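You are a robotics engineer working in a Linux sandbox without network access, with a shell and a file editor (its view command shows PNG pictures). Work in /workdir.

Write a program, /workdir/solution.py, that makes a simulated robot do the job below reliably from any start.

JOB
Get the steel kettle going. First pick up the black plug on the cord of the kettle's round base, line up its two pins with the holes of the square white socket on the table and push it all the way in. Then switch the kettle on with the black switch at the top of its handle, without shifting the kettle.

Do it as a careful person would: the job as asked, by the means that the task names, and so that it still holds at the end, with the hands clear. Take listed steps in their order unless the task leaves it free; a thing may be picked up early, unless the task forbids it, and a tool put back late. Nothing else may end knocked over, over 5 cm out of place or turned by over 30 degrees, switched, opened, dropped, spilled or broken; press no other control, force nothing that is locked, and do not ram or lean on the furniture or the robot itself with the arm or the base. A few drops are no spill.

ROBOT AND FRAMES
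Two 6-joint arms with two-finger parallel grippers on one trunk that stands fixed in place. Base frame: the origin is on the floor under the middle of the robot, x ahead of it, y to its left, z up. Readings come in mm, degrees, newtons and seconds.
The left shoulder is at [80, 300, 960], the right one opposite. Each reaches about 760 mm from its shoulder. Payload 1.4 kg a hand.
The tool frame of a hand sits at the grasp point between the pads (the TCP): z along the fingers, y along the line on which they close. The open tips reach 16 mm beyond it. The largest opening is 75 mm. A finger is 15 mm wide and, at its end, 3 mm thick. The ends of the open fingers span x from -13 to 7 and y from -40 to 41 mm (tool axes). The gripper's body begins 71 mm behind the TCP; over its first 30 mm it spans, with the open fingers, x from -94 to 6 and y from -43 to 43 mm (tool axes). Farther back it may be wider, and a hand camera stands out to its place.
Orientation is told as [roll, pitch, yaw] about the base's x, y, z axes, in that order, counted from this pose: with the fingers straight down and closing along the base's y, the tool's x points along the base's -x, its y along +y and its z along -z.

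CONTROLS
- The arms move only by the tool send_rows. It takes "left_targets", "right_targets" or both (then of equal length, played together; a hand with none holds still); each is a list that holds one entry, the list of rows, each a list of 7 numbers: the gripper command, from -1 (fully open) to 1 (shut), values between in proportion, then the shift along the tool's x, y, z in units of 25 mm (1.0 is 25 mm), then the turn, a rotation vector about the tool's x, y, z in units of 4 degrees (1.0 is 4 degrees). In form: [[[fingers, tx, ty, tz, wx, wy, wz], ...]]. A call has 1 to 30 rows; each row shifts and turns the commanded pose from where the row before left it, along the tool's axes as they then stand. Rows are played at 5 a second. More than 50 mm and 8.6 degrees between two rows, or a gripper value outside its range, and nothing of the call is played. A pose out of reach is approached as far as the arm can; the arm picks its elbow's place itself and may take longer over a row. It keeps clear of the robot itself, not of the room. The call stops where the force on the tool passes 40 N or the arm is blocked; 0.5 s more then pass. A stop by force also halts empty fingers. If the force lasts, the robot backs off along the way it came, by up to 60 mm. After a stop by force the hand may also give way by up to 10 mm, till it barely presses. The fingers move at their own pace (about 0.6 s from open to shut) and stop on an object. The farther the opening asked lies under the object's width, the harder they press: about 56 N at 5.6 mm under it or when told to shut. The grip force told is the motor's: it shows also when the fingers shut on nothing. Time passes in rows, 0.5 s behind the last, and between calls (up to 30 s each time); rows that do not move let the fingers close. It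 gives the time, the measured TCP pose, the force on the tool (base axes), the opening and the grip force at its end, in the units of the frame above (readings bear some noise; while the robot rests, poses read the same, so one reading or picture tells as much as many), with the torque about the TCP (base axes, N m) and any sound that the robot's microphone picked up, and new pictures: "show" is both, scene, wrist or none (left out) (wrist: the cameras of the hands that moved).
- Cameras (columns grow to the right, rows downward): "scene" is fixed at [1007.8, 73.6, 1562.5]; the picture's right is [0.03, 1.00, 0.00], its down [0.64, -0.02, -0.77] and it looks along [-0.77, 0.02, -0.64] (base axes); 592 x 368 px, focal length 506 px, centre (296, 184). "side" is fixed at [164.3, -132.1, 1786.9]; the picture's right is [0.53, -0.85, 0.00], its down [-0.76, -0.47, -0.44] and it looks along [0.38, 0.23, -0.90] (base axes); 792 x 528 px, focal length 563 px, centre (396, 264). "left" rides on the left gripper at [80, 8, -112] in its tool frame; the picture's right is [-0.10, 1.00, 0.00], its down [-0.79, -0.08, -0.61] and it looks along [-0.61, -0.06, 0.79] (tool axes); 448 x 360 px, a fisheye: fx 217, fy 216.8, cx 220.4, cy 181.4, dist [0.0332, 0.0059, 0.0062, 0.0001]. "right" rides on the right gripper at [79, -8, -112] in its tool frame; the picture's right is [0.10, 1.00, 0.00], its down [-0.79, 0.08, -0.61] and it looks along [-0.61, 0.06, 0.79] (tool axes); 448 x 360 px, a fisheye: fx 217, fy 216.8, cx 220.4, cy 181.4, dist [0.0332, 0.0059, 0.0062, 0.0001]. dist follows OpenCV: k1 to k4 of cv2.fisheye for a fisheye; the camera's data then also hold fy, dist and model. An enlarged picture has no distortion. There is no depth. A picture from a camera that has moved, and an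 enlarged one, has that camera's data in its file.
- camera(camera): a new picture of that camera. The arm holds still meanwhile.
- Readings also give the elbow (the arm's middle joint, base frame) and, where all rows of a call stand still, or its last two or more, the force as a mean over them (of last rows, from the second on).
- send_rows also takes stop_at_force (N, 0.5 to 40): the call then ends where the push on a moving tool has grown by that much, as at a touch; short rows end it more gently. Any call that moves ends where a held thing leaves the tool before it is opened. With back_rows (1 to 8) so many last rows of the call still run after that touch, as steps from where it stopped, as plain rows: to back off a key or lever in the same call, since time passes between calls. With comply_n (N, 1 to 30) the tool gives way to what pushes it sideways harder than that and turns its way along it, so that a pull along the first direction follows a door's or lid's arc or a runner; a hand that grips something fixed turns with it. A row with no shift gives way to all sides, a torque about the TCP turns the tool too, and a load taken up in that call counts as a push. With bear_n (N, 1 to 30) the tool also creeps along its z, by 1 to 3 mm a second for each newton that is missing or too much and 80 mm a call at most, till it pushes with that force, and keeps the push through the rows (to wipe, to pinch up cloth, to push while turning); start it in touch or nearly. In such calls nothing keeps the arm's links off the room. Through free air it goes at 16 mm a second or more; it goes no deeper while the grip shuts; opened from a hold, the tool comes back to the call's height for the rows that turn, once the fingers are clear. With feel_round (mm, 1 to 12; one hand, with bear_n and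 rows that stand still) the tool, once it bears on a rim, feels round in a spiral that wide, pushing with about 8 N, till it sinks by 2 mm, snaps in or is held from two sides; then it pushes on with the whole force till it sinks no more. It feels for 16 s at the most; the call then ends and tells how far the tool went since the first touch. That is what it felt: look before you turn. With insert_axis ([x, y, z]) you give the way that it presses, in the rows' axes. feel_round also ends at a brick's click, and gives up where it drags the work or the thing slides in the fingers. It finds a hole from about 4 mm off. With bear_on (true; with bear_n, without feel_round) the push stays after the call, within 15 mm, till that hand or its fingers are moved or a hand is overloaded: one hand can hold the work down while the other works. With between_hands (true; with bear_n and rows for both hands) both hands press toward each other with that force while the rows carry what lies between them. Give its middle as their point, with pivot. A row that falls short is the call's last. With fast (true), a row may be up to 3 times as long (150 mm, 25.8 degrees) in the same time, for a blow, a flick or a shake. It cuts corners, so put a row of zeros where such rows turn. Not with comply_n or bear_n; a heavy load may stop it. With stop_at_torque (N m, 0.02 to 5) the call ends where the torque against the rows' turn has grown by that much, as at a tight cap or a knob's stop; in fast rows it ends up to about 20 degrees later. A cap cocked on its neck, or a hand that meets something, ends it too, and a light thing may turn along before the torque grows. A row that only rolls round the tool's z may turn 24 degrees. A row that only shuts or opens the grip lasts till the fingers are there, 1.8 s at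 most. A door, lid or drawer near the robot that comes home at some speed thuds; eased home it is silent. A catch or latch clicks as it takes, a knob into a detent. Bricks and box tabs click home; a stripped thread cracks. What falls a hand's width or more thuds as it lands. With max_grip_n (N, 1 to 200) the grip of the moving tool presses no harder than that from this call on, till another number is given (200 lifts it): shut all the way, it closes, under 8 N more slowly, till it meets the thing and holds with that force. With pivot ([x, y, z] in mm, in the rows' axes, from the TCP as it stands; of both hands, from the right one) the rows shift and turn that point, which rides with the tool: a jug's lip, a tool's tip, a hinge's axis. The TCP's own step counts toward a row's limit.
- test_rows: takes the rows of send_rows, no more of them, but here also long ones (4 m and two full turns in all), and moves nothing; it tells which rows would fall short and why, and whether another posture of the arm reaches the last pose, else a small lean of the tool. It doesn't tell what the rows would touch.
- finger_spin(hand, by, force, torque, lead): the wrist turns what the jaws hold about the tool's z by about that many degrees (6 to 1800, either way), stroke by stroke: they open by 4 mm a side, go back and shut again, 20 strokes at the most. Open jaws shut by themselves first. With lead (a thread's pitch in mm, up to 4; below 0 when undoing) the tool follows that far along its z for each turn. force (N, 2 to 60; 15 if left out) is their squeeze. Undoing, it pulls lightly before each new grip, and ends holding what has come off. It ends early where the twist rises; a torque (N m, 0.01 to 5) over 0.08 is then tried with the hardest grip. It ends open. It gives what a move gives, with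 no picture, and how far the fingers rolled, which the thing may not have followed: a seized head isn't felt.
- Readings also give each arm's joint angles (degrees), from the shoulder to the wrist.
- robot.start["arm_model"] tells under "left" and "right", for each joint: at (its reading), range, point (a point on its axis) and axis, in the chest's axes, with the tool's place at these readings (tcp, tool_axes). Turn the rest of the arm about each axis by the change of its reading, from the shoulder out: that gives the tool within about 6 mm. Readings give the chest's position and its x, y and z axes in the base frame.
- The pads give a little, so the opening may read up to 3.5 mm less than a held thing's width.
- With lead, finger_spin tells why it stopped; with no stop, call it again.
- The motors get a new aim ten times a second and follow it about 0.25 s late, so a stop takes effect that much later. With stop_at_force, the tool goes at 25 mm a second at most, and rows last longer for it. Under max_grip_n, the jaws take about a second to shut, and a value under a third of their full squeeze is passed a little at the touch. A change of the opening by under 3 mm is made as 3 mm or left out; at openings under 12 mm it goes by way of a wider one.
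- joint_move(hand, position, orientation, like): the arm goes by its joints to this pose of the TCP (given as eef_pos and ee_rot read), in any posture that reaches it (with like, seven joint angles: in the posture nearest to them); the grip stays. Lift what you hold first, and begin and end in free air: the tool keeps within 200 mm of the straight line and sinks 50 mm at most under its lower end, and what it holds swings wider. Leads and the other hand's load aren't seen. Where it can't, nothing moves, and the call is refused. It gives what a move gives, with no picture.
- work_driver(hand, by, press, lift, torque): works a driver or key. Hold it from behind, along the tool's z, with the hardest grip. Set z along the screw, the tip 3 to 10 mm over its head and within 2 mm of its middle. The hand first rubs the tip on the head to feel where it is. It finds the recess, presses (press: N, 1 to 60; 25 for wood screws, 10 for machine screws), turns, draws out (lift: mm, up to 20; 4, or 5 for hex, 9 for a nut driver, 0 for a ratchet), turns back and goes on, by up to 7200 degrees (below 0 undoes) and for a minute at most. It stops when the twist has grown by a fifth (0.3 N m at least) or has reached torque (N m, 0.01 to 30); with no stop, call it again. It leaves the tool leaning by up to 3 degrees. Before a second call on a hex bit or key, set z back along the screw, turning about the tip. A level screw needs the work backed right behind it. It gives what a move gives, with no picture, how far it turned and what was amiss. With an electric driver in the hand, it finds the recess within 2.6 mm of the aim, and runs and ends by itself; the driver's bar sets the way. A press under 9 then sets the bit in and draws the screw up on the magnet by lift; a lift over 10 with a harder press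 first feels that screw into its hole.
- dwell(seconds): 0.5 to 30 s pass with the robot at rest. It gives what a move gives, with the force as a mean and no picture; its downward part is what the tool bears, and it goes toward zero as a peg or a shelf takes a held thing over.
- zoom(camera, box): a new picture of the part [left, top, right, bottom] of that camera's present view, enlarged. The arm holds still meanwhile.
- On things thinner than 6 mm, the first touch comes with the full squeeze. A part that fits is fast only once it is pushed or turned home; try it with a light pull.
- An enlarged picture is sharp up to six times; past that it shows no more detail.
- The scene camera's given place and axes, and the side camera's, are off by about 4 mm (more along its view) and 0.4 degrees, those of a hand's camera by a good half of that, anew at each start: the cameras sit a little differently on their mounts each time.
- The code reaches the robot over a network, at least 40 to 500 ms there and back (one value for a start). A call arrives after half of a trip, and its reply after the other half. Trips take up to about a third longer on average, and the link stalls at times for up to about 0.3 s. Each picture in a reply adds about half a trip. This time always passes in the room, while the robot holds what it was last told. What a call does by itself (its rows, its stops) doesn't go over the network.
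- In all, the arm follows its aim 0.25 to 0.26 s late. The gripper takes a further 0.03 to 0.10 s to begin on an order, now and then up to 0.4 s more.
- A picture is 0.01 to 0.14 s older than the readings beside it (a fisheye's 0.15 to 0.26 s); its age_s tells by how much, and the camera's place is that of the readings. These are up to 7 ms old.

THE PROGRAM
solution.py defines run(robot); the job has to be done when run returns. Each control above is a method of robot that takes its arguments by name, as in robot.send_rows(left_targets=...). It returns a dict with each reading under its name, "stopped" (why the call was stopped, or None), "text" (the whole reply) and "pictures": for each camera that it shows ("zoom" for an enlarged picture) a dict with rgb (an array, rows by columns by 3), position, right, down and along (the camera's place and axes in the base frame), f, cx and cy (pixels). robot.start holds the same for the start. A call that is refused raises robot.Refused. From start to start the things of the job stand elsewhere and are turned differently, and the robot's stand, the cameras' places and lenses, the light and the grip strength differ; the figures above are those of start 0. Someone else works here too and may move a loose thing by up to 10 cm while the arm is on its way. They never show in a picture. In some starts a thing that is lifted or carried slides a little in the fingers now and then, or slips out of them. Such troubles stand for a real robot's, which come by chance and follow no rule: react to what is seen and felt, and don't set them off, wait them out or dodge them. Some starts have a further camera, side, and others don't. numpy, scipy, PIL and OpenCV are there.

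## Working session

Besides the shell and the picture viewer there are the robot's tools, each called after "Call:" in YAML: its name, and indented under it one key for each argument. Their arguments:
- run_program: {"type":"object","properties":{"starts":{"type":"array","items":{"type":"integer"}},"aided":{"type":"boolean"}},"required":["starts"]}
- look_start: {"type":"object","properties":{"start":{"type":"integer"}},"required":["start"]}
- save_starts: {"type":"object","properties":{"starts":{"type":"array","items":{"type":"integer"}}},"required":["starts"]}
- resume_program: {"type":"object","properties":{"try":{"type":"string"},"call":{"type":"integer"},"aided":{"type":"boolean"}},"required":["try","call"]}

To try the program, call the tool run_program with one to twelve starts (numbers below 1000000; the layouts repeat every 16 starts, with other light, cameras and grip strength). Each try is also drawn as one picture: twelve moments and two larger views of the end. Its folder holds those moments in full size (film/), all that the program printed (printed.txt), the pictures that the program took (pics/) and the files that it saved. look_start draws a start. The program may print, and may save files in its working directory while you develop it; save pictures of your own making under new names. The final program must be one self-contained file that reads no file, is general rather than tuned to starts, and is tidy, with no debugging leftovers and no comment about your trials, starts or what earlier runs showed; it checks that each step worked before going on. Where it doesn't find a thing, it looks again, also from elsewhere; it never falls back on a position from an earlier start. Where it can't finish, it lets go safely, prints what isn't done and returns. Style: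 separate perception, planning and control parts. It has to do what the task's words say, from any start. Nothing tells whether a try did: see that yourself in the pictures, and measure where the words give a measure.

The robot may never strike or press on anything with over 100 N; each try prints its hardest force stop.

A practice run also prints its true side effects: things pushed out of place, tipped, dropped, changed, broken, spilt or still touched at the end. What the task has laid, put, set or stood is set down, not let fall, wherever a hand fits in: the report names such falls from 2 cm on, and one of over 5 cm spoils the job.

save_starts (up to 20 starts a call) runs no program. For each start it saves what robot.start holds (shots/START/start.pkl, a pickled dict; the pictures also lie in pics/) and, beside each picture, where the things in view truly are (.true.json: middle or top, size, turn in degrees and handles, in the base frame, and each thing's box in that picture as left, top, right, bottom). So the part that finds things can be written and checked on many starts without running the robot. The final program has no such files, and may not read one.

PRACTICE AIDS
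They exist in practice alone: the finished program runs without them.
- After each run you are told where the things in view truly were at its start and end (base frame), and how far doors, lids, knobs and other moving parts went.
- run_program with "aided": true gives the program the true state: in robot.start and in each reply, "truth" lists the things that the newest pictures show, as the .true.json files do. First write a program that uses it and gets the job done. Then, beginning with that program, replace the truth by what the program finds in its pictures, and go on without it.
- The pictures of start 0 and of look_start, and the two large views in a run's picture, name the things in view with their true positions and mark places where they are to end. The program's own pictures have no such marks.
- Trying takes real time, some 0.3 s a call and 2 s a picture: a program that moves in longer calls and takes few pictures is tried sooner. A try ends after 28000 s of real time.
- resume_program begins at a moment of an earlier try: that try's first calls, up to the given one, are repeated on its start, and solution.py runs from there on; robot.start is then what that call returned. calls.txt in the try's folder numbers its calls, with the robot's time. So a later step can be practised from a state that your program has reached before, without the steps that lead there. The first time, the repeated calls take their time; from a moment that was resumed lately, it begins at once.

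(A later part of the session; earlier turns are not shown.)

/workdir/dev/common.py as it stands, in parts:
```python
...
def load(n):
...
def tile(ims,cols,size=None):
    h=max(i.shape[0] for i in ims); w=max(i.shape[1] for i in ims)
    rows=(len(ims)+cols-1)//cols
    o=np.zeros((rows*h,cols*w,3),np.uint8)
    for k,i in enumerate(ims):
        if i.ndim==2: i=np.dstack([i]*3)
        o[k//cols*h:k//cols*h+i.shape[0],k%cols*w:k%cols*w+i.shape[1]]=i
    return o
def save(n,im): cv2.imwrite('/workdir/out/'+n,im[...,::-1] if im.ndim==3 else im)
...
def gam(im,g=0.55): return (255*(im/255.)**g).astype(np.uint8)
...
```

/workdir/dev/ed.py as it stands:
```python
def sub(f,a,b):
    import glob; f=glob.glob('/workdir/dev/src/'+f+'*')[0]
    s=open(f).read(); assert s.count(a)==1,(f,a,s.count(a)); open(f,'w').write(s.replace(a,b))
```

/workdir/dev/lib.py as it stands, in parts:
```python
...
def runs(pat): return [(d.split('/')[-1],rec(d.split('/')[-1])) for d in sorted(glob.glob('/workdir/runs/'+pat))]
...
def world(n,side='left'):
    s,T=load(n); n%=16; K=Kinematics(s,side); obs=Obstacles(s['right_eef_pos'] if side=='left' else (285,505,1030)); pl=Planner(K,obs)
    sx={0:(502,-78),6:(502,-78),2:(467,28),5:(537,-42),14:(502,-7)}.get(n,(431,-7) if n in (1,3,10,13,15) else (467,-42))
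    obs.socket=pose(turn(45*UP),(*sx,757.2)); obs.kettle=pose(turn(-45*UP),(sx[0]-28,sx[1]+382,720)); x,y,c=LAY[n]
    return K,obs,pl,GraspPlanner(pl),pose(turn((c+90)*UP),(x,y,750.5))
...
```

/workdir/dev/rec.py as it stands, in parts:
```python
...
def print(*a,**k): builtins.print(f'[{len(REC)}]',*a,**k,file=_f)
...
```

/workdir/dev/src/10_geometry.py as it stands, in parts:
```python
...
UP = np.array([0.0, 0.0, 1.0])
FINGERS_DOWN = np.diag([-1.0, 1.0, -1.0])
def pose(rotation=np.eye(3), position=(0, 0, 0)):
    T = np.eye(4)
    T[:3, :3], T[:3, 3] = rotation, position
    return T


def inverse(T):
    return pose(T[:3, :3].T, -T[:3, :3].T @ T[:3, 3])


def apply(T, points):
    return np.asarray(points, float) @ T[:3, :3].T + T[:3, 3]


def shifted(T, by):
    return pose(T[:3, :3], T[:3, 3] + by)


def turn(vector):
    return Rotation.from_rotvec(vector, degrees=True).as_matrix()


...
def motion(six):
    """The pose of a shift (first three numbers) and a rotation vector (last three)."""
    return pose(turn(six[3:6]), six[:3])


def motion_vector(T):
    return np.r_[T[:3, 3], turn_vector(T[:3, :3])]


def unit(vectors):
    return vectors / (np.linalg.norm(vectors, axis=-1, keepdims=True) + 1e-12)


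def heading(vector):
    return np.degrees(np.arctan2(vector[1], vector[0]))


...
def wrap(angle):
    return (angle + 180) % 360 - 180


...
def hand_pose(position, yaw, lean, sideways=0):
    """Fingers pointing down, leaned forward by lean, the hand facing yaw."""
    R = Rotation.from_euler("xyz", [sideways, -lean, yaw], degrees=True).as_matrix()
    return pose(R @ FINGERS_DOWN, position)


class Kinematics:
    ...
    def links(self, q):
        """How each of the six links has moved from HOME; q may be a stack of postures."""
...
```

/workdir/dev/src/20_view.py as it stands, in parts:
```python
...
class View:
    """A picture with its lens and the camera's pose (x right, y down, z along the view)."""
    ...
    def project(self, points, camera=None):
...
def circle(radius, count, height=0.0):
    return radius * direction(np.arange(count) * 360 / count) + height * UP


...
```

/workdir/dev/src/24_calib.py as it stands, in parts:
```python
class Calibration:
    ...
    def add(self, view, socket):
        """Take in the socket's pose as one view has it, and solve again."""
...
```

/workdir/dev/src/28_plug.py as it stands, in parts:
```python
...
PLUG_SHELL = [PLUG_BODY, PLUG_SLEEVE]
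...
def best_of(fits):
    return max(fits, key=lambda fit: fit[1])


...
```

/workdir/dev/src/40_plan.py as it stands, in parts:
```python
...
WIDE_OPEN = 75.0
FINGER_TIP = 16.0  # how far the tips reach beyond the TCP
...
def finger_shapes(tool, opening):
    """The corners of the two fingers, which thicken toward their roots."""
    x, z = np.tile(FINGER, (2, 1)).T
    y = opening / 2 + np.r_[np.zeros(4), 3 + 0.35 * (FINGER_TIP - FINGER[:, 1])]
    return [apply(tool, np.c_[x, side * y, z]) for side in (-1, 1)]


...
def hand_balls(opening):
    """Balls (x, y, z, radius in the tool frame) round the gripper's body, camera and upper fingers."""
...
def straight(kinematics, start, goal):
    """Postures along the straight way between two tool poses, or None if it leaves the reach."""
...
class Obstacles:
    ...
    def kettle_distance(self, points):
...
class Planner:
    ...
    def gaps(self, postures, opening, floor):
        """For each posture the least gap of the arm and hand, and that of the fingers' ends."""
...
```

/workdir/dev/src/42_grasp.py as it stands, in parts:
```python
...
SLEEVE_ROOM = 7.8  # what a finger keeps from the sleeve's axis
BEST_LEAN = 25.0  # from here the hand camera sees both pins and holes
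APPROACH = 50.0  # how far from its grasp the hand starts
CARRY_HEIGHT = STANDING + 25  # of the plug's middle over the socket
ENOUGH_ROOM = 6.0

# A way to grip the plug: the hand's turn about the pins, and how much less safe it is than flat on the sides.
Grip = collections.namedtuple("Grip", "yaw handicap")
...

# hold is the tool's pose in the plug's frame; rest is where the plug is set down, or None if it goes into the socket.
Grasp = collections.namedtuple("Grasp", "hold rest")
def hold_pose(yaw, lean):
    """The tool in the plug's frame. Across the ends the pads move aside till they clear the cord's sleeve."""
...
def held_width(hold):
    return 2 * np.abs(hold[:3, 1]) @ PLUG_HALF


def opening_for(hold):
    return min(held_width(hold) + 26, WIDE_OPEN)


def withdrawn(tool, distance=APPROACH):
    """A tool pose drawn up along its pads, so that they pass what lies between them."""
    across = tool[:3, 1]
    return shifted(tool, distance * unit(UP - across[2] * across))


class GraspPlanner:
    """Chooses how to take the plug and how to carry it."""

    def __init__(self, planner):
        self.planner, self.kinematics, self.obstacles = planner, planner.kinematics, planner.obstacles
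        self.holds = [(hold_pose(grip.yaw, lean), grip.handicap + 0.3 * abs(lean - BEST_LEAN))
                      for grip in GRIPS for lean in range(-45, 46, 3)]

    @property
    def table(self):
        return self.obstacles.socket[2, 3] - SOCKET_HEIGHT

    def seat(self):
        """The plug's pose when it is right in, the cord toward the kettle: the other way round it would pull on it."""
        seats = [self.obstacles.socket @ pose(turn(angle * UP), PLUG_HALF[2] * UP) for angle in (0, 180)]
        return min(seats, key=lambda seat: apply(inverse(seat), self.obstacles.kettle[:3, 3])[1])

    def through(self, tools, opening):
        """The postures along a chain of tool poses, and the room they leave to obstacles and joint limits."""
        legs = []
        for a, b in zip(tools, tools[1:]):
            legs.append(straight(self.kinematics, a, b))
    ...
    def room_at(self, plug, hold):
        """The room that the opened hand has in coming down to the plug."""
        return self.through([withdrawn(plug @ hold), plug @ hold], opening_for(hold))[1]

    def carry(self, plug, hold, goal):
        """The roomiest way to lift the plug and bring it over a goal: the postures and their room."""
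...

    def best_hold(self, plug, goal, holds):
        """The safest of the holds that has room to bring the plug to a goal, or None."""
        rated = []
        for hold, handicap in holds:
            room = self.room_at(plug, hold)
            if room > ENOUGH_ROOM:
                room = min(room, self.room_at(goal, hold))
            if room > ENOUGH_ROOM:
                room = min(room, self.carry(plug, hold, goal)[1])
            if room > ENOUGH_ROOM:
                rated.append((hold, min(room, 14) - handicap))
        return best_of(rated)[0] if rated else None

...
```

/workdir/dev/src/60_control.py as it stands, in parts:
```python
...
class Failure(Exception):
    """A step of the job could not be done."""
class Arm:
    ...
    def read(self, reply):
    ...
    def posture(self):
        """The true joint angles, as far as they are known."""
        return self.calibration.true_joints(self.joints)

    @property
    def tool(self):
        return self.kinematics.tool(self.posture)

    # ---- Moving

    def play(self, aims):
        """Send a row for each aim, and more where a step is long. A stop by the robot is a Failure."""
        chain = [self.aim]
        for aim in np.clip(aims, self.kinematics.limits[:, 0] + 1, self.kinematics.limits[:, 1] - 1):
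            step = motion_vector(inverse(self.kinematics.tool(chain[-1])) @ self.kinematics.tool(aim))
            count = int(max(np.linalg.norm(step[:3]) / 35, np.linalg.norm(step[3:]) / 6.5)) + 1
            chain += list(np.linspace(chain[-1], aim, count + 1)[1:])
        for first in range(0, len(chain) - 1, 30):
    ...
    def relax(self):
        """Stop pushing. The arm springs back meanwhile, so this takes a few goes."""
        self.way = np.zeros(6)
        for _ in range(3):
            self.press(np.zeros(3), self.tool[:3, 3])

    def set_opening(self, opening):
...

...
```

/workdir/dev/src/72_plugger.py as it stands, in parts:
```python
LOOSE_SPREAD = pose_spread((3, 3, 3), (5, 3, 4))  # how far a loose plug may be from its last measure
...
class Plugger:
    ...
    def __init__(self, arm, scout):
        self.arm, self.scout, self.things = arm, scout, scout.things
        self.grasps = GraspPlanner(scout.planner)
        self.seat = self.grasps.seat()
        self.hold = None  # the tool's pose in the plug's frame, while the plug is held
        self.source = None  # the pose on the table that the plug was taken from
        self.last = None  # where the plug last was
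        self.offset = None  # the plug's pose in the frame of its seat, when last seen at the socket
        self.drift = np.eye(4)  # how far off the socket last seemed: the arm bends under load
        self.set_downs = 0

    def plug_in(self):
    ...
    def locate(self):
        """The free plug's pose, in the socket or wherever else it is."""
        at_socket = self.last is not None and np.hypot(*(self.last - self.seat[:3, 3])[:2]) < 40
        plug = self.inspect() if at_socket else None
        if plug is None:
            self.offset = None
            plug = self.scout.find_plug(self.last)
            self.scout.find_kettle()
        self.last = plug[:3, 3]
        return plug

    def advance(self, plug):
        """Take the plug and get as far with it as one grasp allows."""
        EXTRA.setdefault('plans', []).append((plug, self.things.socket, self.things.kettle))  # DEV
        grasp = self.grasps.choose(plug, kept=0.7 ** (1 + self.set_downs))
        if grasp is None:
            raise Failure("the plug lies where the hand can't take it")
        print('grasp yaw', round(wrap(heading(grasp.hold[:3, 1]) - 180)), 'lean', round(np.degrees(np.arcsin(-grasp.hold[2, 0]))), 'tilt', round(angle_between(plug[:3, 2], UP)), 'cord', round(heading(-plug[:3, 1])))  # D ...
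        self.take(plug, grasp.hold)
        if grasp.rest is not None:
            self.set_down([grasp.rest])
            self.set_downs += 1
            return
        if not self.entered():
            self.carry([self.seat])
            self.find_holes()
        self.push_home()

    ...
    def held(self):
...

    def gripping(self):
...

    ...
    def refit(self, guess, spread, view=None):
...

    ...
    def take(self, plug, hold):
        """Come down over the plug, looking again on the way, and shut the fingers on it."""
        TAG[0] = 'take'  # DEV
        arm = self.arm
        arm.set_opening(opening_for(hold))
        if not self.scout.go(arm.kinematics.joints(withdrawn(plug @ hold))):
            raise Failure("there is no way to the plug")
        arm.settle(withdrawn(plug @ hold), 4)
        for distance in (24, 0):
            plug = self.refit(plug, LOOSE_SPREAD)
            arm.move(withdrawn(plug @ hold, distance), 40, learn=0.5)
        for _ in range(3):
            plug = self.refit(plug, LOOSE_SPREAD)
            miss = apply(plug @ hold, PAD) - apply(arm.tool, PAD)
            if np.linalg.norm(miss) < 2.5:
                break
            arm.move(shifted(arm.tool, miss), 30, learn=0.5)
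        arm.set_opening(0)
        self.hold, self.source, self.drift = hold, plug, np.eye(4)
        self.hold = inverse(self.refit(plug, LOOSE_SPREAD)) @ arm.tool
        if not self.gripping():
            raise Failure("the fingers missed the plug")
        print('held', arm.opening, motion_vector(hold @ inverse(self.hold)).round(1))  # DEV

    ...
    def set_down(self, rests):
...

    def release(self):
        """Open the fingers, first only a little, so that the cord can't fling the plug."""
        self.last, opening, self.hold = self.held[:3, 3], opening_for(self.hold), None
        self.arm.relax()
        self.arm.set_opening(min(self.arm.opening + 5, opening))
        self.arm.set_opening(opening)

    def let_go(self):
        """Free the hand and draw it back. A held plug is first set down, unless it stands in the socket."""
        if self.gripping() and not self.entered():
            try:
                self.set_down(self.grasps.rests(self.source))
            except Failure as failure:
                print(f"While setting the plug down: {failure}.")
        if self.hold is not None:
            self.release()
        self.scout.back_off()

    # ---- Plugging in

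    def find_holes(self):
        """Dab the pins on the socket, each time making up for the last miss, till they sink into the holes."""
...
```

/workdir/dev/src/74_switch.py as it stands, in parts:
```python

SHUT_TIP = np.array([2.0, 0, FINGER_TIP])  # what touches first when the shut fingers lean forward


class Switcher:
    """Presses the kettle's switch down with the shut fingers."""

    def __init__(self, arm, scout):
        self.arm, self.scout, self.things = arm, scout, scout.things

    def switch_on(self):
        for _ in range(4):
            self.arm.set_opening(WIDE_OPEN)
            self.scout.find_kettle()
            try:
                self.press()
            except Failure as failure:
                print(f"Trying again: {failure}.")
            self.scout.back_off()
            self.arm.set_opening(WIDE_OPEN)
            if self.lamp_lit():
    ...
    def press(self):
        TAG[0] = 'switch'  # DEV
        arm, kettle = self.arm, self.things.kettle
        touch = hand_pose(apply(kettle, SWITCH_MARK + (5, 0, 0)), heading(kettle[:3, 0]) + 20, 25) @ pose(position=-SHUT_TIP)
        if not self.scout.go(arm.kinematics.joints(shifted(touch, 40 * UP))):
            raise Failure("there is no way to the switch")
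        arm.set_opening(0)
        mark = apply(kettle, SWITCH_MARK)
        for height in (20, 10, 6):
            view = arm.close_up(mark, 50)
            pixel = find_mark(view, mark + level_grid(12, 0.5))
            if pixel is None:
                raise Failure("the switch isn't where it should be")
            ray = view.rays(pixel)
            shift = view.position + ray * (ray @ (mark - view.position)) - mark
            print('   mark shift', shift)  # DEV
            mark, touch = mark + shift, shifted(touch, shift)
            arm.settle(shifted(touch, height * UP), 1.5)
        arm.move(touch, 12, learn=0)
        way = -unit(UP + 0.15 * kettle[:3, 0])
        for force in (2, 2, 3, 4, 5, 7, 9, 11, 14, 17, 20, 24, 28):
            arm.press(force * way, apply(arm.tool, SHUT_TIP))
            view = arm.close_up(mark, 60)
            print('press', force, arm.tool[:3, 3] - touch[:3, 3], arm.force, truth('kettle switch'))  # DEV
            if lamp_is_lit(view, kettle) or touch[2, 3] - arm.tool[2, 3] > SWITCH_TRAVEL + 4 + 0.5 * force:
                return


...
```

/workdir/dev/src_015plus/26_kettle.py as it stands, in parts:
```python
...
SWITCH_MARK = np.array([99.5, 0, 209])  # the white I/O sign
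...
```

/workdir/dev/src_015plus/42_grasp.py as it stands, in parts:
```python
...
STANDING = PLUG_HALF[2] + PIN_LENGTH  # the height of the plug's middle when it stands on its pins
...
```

```bash
cd /workdir/dev; cat > t.py <<'EOF'
from ed import sub
s=open('src/42_grasp.py').read()
s=s[:s.index('    def best_hold')]+'''    def best_hold(self, plug, goal):
        """The safest hold that has room to bring the plug to a goal (None if none has), and its rating."""
        best = (None, -np.inf)
        for hold, handicap in self.holds:
            if AMPLE_ROOM - handicap <= best[1]:
                break
            room = min(AMPLE_ROOM, self.room_at(plug, hold))
            if room > ENOUGH_ROOM:
                room = min(room, self.room_at(goal, hold))
            if room > ENOUGH_ROOM:
                room = min(room, self.carry(plug, hold, goal)[1])
            if room > ENOUGH_ROOM:
                best = best_of([best, (hold, room - handicap)])
        return best

    def rests(self, home):
        """Poses to set the plug down in, on the way from where it first lay to the socket, each with a handicap.

        The cord is springy: the plug stays put if it is turned as the cord unwinds, hardly if turned on the spot.
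        """
        to_socket, to_kettle = ((thing - home)[:2, 3] for thing in (self.obstacles.socket, self.obstacles.kettle))
        cord = heading(-home[:3, 1])
        for distance, most, handicap in [(d, UNWINDING * d, d / 30) for d in range(0, 151, 30)] + [(0, 75, 60)]:
            angle = cord + np.clip(wrap(heading(to_kettle) - cord), -most, most)
            place = np.r_[home[:2, 3] + distance * unit(to_socket), self.table + STANDING]
            rest = pose(turn((angle + 90) * UP), place)
            if distance == 0 or self.obstacles.distance(apply(rest, np.concatenate(PLUG_SHELL))).min() > 10:
                yield rest, handicap

    def choose(self, plug, home):
        """A grasp for plugging in; failing that, one that sets the plug down where such a grasp can be had."""
        hold, _ = self.best_hold(plug, self.seat())
        if hold is not None:
            return Grasp(hold, None)
        rated = [(None, -np.inf)]
        for rest, handicap in self.rests(home):
            if np.linalg.norm(motion_vector(inverse(plug) @ rest)) > 15:
                (hold, first), (_, second) = self.best_hold(plug, rest), self.best_hold(rest, self.seat())
                rated.append((Grasp(hold, rest), first + second - handicap))
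        return best_of(rated)[0]
'''
s=s.replace('''        self.holds = [(hold_pose(grip.yaw, lean), grip.handicap + 0.3 * abs(lean - BEST_LEAN))
                      for grip in GRIPS for lean in range(-45, 46, 3)]
''','''        self.holds = [(hold_pose(yaw, lean), handicap + 0.3 * abs(lean - BEST_LEAN))
                      for yaw, handicap in GRIPS.items() for lean in range(-45, 46, 3)]
        self.holds.sort(key=lambda entry: entry[1])
''')
a=s.index('# A way to grip'); b=s.index('# hold is the tool')
s=s[:a]+'''# Ways to grip the plug, by its sides, corners or ends: the hand's turn about the pins, and how much less safe that is.
GRIPS = {0: 0, 180: 0, 48: 15, -48: 15, 41: 19, -41: 19, 55: 21, -55: 21, 90: 25, -90: 25}

'''+s[b:]
s=s.replace('ENOUGH_ROOM = 6.0\n','ENOUGH_ROOM, AMPLE_ROOM = 5.0, 14.0\nUNWINDING = 0.47  # degrees that the cord turns the plug for each mm that it is drawn out\n')
s+='''

SHUT_TIP = np.array([2.0, 0, FINGER_TIP])  # what touches first when the shut fingers lean forward


def switch_touch(planner):
    """The roomiest tool pose that has the shut fingers' tips on the outer half of the switch, or None."""
    kettle, rated = planner.obstacles.kettle, [(None, -np.inf)]
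    for swing, lean in itertools.product(range(-60, 81, 20), range(15, 46, 5)):
        hand = hand_pose(apply(kettle, SWITCH_MARK + (5, 0, 0)), heading(kettle[:3, 0]) + swing, lean)
        touch = hand @ pose(position=-SHUT_TIP)
        postures = straight(planner.kinematics, shifted(touch, -15 * UP), shifted(touch, 40 * UP))
        if postures is not None:
            gap = planner.gaps(postures, 0, kettle[2, 3])[0].min()
            room = min(gap, 2 * min(map(planner.kinematics.room, postures)), 20)
            if room > ENOUGH_ROOM:
                rated.append((touch, room - 0.3 * abs(lean - BEST_LEAN) - 0.1 * abs(swing - 20)))
    return best_of(rated)[0]
'''
open('src/42_grasp.py','w').write(s)
sub('72','''        self.source = None  # the pose on the table that the plug was taken from
''','''        self.home = None  # the pose that the plug was first found in
''')
sub('72','''        self.set_downs = 0
''','')
sub('72','''            self.set_downs += 1
''','')
sub('72','choose(plug, kept=0.7 ** (1 + self.set_downs))','choose(plug, self.home)')
sub('72','''        self.last = plug[:3, 3]
        return plug''','''        if self.home is None:
            self.home = plug
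        self.last = plug[:3, 3]
        return plug''')
sub('72','''        self.hold, self.source, self.drift = hold, plug, np.eye(4)
        self.hold = inverse(self.refit(plug, LOOSE_SPREAD)) @ arm.tool
        if not self.gripping():
            raise Failure("the fingers missed the plug")
''','''        self.hold, self.drift = inverse(self.refit(plug, LOOSE_SPREAD)) @ arm.tool, np.eye(4)
        if abs(arm.opening - held_width(self.hold)) > 5:
            self.release()
            raise Failure("the fingers missed the plug")
''')
sub('72','''        self.last, opening, self.hold = self.held[:3, 3], opening_for(self.hold), None
        self.arm.relax()
        self.arm.set_opening(min(self.arm.opening + 5, opening))
        self.arm.set_opening(opening)
''','''        if self.hold is not None:
            self.last, self.hold = self.held[:3, 3], None
        width = self.arm.opening
        self.arm.relax()
        for opening in (width + 5, max(width + FINGER_PLAY, 60)):
            self.arm.set_opening(min(opening, WIDE_OPEN))
''')
sub('72','''self.set_down(self.grasps.rests(self.source))''','''self.set_down(rest for rest, _ in self.grasps.rests(self.home))''')
sub('72','''        if self.hold is not None:
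            self.release()
        self.scout''','''        if self.arm.shut:
            self.release()
        self.scout''')
sub('42','held_width(hold) + 26','held_width(hold) + FINGER_PLAY')
sub('42','BEST_LEAN = 25.0','FINGER_PLAY = 26.0  # how much wider than the plug the fingers open\nBEST_LEAN = 25.0')
sub('60','''    # ---- Moving
''','''    @property
    def shut(self):
        return self.grip == 1

    # ---- Moving
''')
sub('74','''SHUT_TIP = np.array([2.0, 0, FINGER_TIP])  # what touches first when the shut fingers lean forward


''','')
sub('74','''        touch = hand_pose(apply(kettle, SWITCH_MARK + (5, 0, 0)), heading(kettle[:3, 0]) + 20, 25) @ pose(position=-SHUT_TIP)
        if not self''','''        touch = switch_touch(self.scout.planner)
        if touch is None or not self''')
EOF
python t.py; cat > t.py <<'EOF'
import os
os.environ['OMP_NUM_THREADS']=os.environ['OPENBLAS_NUM_THREADS']='1'
from lib import *
import time
from multiprocessing import Pool
O=np.array([R['extra']['offsets'] for d,R in runs('01[2-9]_*')]); print(O.mean(0),O.std(0),np.abs(O).max(0))
def desc(H): return f'{wrap(heading(H[:3,1])-180):.0f}/{np.degrees(np.arcsin(-H[2,0])):.0f}'
def f(n):
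    rng=np.random.default_rng(n); o=[]; sw=set()
    for k in range(12):
        K,obs,pl,gp,P=world(n); K.offsets=O[rng.integers(len(O))]*1.2; P=P@motion(rng.normal(0,1,6)*(4,4,2,2,2,2.5))
        d=rng.normal(0,1,3)*(8,4,4); P=shifted(P,d); obs.socket=shifted(obs.socket,d); obs.kettle=shifted(obs.kettle,d+rng.normal(0,3,3))
        g=gp.choose(P,P); o.append('NONE' if g is None else desc(g.hold)+('' if g.rest is None else f'>{np.linalg.norm((g.rest-P)[:2,3]):.0f}'))
        T=switch_touch(pl); sw.add('NONE' if T is None else f'{wrap(heading(T[:3,1])-90+45):.0f}/{np.degrees(np.arcsin(-T[2,0])):.0f}')
    return f'L{n} '+' '.join(o)+'  SW '+' '.join(sw)
with Pool(2) as P: print('\n'.join(P.map(f,range(16),1)))
EOF
time python t.py
```

```text
[-0.03 -0.16 -0.22  1.13  0.89 -2.22] [0.02 0.17 0.34 2.52 2.05 1.94] [0.12 0.51 0.94 5.49 4.28 5.63]
L0 -48/36 -48/36 -48/33 -48/36 -48/36 -48/27 -48/33 -48/33 -48/36 -55/42 -48/33 -48/33  SW 20/25
L1 0/3 0/3 0/3 0/6 0/3 0/3 0/3 0/6 0/-0 0/6 0/3 0/3  SW 20/25
L2 0/24 0/24 0/24 0/24 0/24 0/24 0/24 0/24 0/24 0/24 0/24 0/24  SW 20/25
L3 -90/21 -90/24 -90/24 -90/24 -90/18 -90/24 -90/24 -90/21 -90/21 -90/24 -90/24 -90/24  SW 20/25
L4 -48/24 -48/24 -48/24 -48/24 -48/24 -48/24 -48/24 -48/24 -48/24 -48/24 -48/27 -48/24  SW 20/25
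L5 -180/24>90 -180/24>90 -180/24>90 -180/24>90 -180/24>90 -180/24>90 -180/24>90 -180/24>90 -180/24>90 -180/24>90 -180/24>90 -180/24>90  SW 20/30 20/25
L6 55/36 55/36 55/33 55/30 48/30 48/30 -180/12>0 48/30 48/30 48/30 48/30 48/30  SW 20/25
L7 0/15 0/12 0/-6>120 0/-3>30 0/12 0/12 0/-0>30 0/12 0/15 0/-6>30 0/-6>30 0/12  SW 20/25
L8 0/15 0/21 0/18 0/-3>120 0/15 0/24 0/24 0/15 0/21 0/15 0/21 0/15  SW 20/25
L9 0/33 0/39 0/36 0/36 0/39 0/39 0/33 0/39 0/36 0/42 0/39 0/30  SW 20/25
L10 0/36 0/33 0/33 0/27 48/27 0/30 0/27 0/30 0/24 0/27 48/30 48/24  SW 20/25
L11 0/42 0/36 0/36 0/33 0/39 0/39 0/42 0/45 0/39 0/36 0/36 0/42  SW 20/25
L12 0/24 0/24 0/24 0/24 0/24 0/24 0/24 0/24 0/24 0/24 0/24 0/24  SW 20/25
L13 0/24 0/24 0/24 0/24 0/24 0/24 0/24 0/24 0/24 0/24 0/24 0/24  SW 20/25
L14 -180/24>60 -180/24>120 -180/24>120 -180/24>60 -180/24>120 -180/24>60 -180/24>120 -180/24>60 -180/24>120 -180/24>120 -180/24>120 -90/-0  SW 20/25
L15 90/24 90/24 -90/24 90/24 90/24 90/24 90/24 90/24 90/24 90/24 90/24 90/24  SW 20/25
real	1m0.666s
user	1m45.548s
sys	0m1.911s
```

```bash
cd /workdir/dev; cat > t.py <<'EOF'
from lib import *
def worst(pl,q,op):
    K=pl.kinematics; links=K.links(q); tool=links[-1]@K.home_tool; out=[]
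    for name,F,B in [(f'link{i}',links[i],b) for i,b in pl.link_balls.items()]+[('hand',tool,hand_balls(op))]:
        m=apply(F,B[:,:3]); d=np.minimum(pl.obstacles.distance(m),m[:,2]-720)-B[:,3]; j=d.argmin()
        out.append((round(d[j]),name,j if name!='hand' else tuple(B[j,:3].astype(int).tolist()),'K'+str(apply(inverse(pl.obstacles.kettle),m[j]).round()) if abs(pl.obstacles.kettle_distance(m[j])-B[j,3]-d[j])<.01 else 'other'))
    return min(out)
for n,yaw,leans in ((7,0,(6,12,18,24,30,36,42)),(7,48,(24,36,45)),(8,0,(9,15,24,33)),(9,0,(24,33)),(1,0,(3,12,24)),(6,48,(24,30,36))):
    K,obs,pl,gp,P=world(n)
    for lean in leans:
        H=hold_pose(yaw,lean); op=opening_for(H); Q=straight(K,withdrawn(P@H),P@H)
        print(n,yaw,lean,'pick %.0f seat %.0f carry %.0f'%(gp.room_at(P,H),gp.room_at(gp.seat(),H),gp.carry(P,H,gp.seat())[1]),None if Q is None else min(worst(pl,q,op) for q in Q))
EOF
python t.py; grep -h "grasp\|^.*held" ../runs/01[0-4]_start[78]/log.txt | cut -c1-100 | head
```

```text
7 0 6 pick 14 seat -inf carry -inf (14, 'hand', (-2, 53, -60), 'K[ 81. -73. 100.]')
7 0 12 pick 9 seat 14 carry 11 (9, 'hand', (-2, 53, -60), 'K[ 74. -73.  99.]')
7 0 18 pick 4 seat 14 carry 16 (4, 'hand', (-2, 53, -60), 'K[ 67. -74.  97.]')
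7 0 24 pick 0 seat 14 carry 12 (0, 'hand', (-2, 53, -60), 'K[ 60. -74.  94.]')
7 0 30 pick -4 seat 14 carry 9 (-4, 'hand', (-2, 53, -60), 'K[ 54. -75.  91.]')
7 0 36 pick -7 seat 15 carry 6 (-7, 'hand', (-2, 53, -60), 'K[ 48. -75.  87.]')
7 0 42 pick -9 seat 15 carry 3 (-9, 'hand', (-2, 53, -60), 'K[ 42. -75.  83.]')
7 48 24 pick -2 seat 14 carry 10 (-2, 'hand', (-66, 59, -60), 'K[ 64. -64. 121.]')
7 48 36 pick 1 seat 15 carry 14 (1, 'hand', (-88, 59, -60), 'K[ 63. -65. 138.]')
7 48 45 pick 5 seat 15 carry 19 (5, 'hand', (-88, 59, -60), 'K[ 52. -79. 141.]')
8 0 9 pick 22 seat -inf carry -inf (22, 'hand', (-2, 53, -60), 'K[  27. -115.   99.]')
8 0 15 pick 16 seat 14 carry 24 (16, 'hand', (-2, 53, -60), 'K[  22. -110.   98.]')
8 0 24 pick 8 seat 14 carry 11 (8, 'hand', (-2, 53, -60), 'K[  14. -103.   94.]')
8 0 33 pick -22 seat 15 carry -19 (-22, 'link3', np.int64(4), 'K[  8. -72. 206.]')
9 0 24 pick -8 seat 14 carry -10 (-8, 'hand', (-90, -28, -80), 'K[ 32. -73. 148.]')
9 0 33 pick 7 seat 15 carry 6 (7, 'hand', (-88, -53, -60), 'K[ 59. -78. 136.]')
1 0 3 pick 20 seat 14 carry 25 (20, 'hand', (88, 0, -124), 'other')
1 0 12 pick -5 seat 14 carry 3 (-5, 'hand', (88, 0, -124), 'other')
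1 0 24 pick -27 seat 14 carry -27 (-27, 'hand', (88, 0, -124), 'other')
6 48 24 pick 10 seat -inf carry -inf (21, 'hand', (-2, 46, -36), 'other')
6 48 30 pick 10 seat 14 carry 16 (19, 'hand', (-2, 46, -36), 'other')
6 48 36 pick 10 seat 15 carry 5 (17, 'hand', (-2, 46, -36), 'other')
[39] grasp True lean 15.000000000427665 goal c 134.4688579896207
[49] held 35.3 [0.34 2.75 0.22 2.68 0.38 0.33]
[50] NOTE stopped in row 8 (left hand): the held thing left the tool; the commanded pose is now the 
[50] Trying again: stopped in row 8 (left hand): the held thing left the tool; the commanded pose is
[73] grasp True lean 21.00000000029854 goal c 134.4688579896207
[88] held 35.1 [ 0.01  1.22 -0.74  0.29  0.44  0.15]
```

```bash
cd /workdir/dev; cat > t.py <<'EOF'
from lib import *
ims=[]
def ov(v,T,op,c,h,size=500):
    k=size/(2*h); M=np.array([[k,0,-(c[0]-h)*k+(k-1)/2],[0,k,-(c[1]-h)*k+(k-1)/2]]); im=gam(cv2.warpAffine(v.rgb,M,(size,size),flags=cv2.INTER_CUBIC),.55)
    for P in finger_shapes(T,op):
        u=((v.project(P)-c+h)*k).astype(int)
        for j,p in enumerate(u): cv2.circle(im,tuple(p.tolist()),3,(255,0,0) if j>3 else (0,255,0),-1)
    return im
for n in (0,3):
    s,T=load(n)
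    for cam,side in (('left','left'),('scene','right'),('side','right')):
        if cam not in s['pictures']: cam,side='scene','left'
        v=View(s['pictures'][cam]); T=pose(Rotation.from_euler('xyz',s[side+'_ee_rot'],degrees=True).as_matrix()@FINGERS_DOWN,s[side+'_eef_pos'])
        ims.append(ov(v,T,75,np.array([224,200]) if cam=='left' else v.project(apply(T,(-30,0,-50))),190 if cam=='left' else 85))
save('a.png',tile(ims,3))
EOF
python t.py
```

```text
(no output)
```

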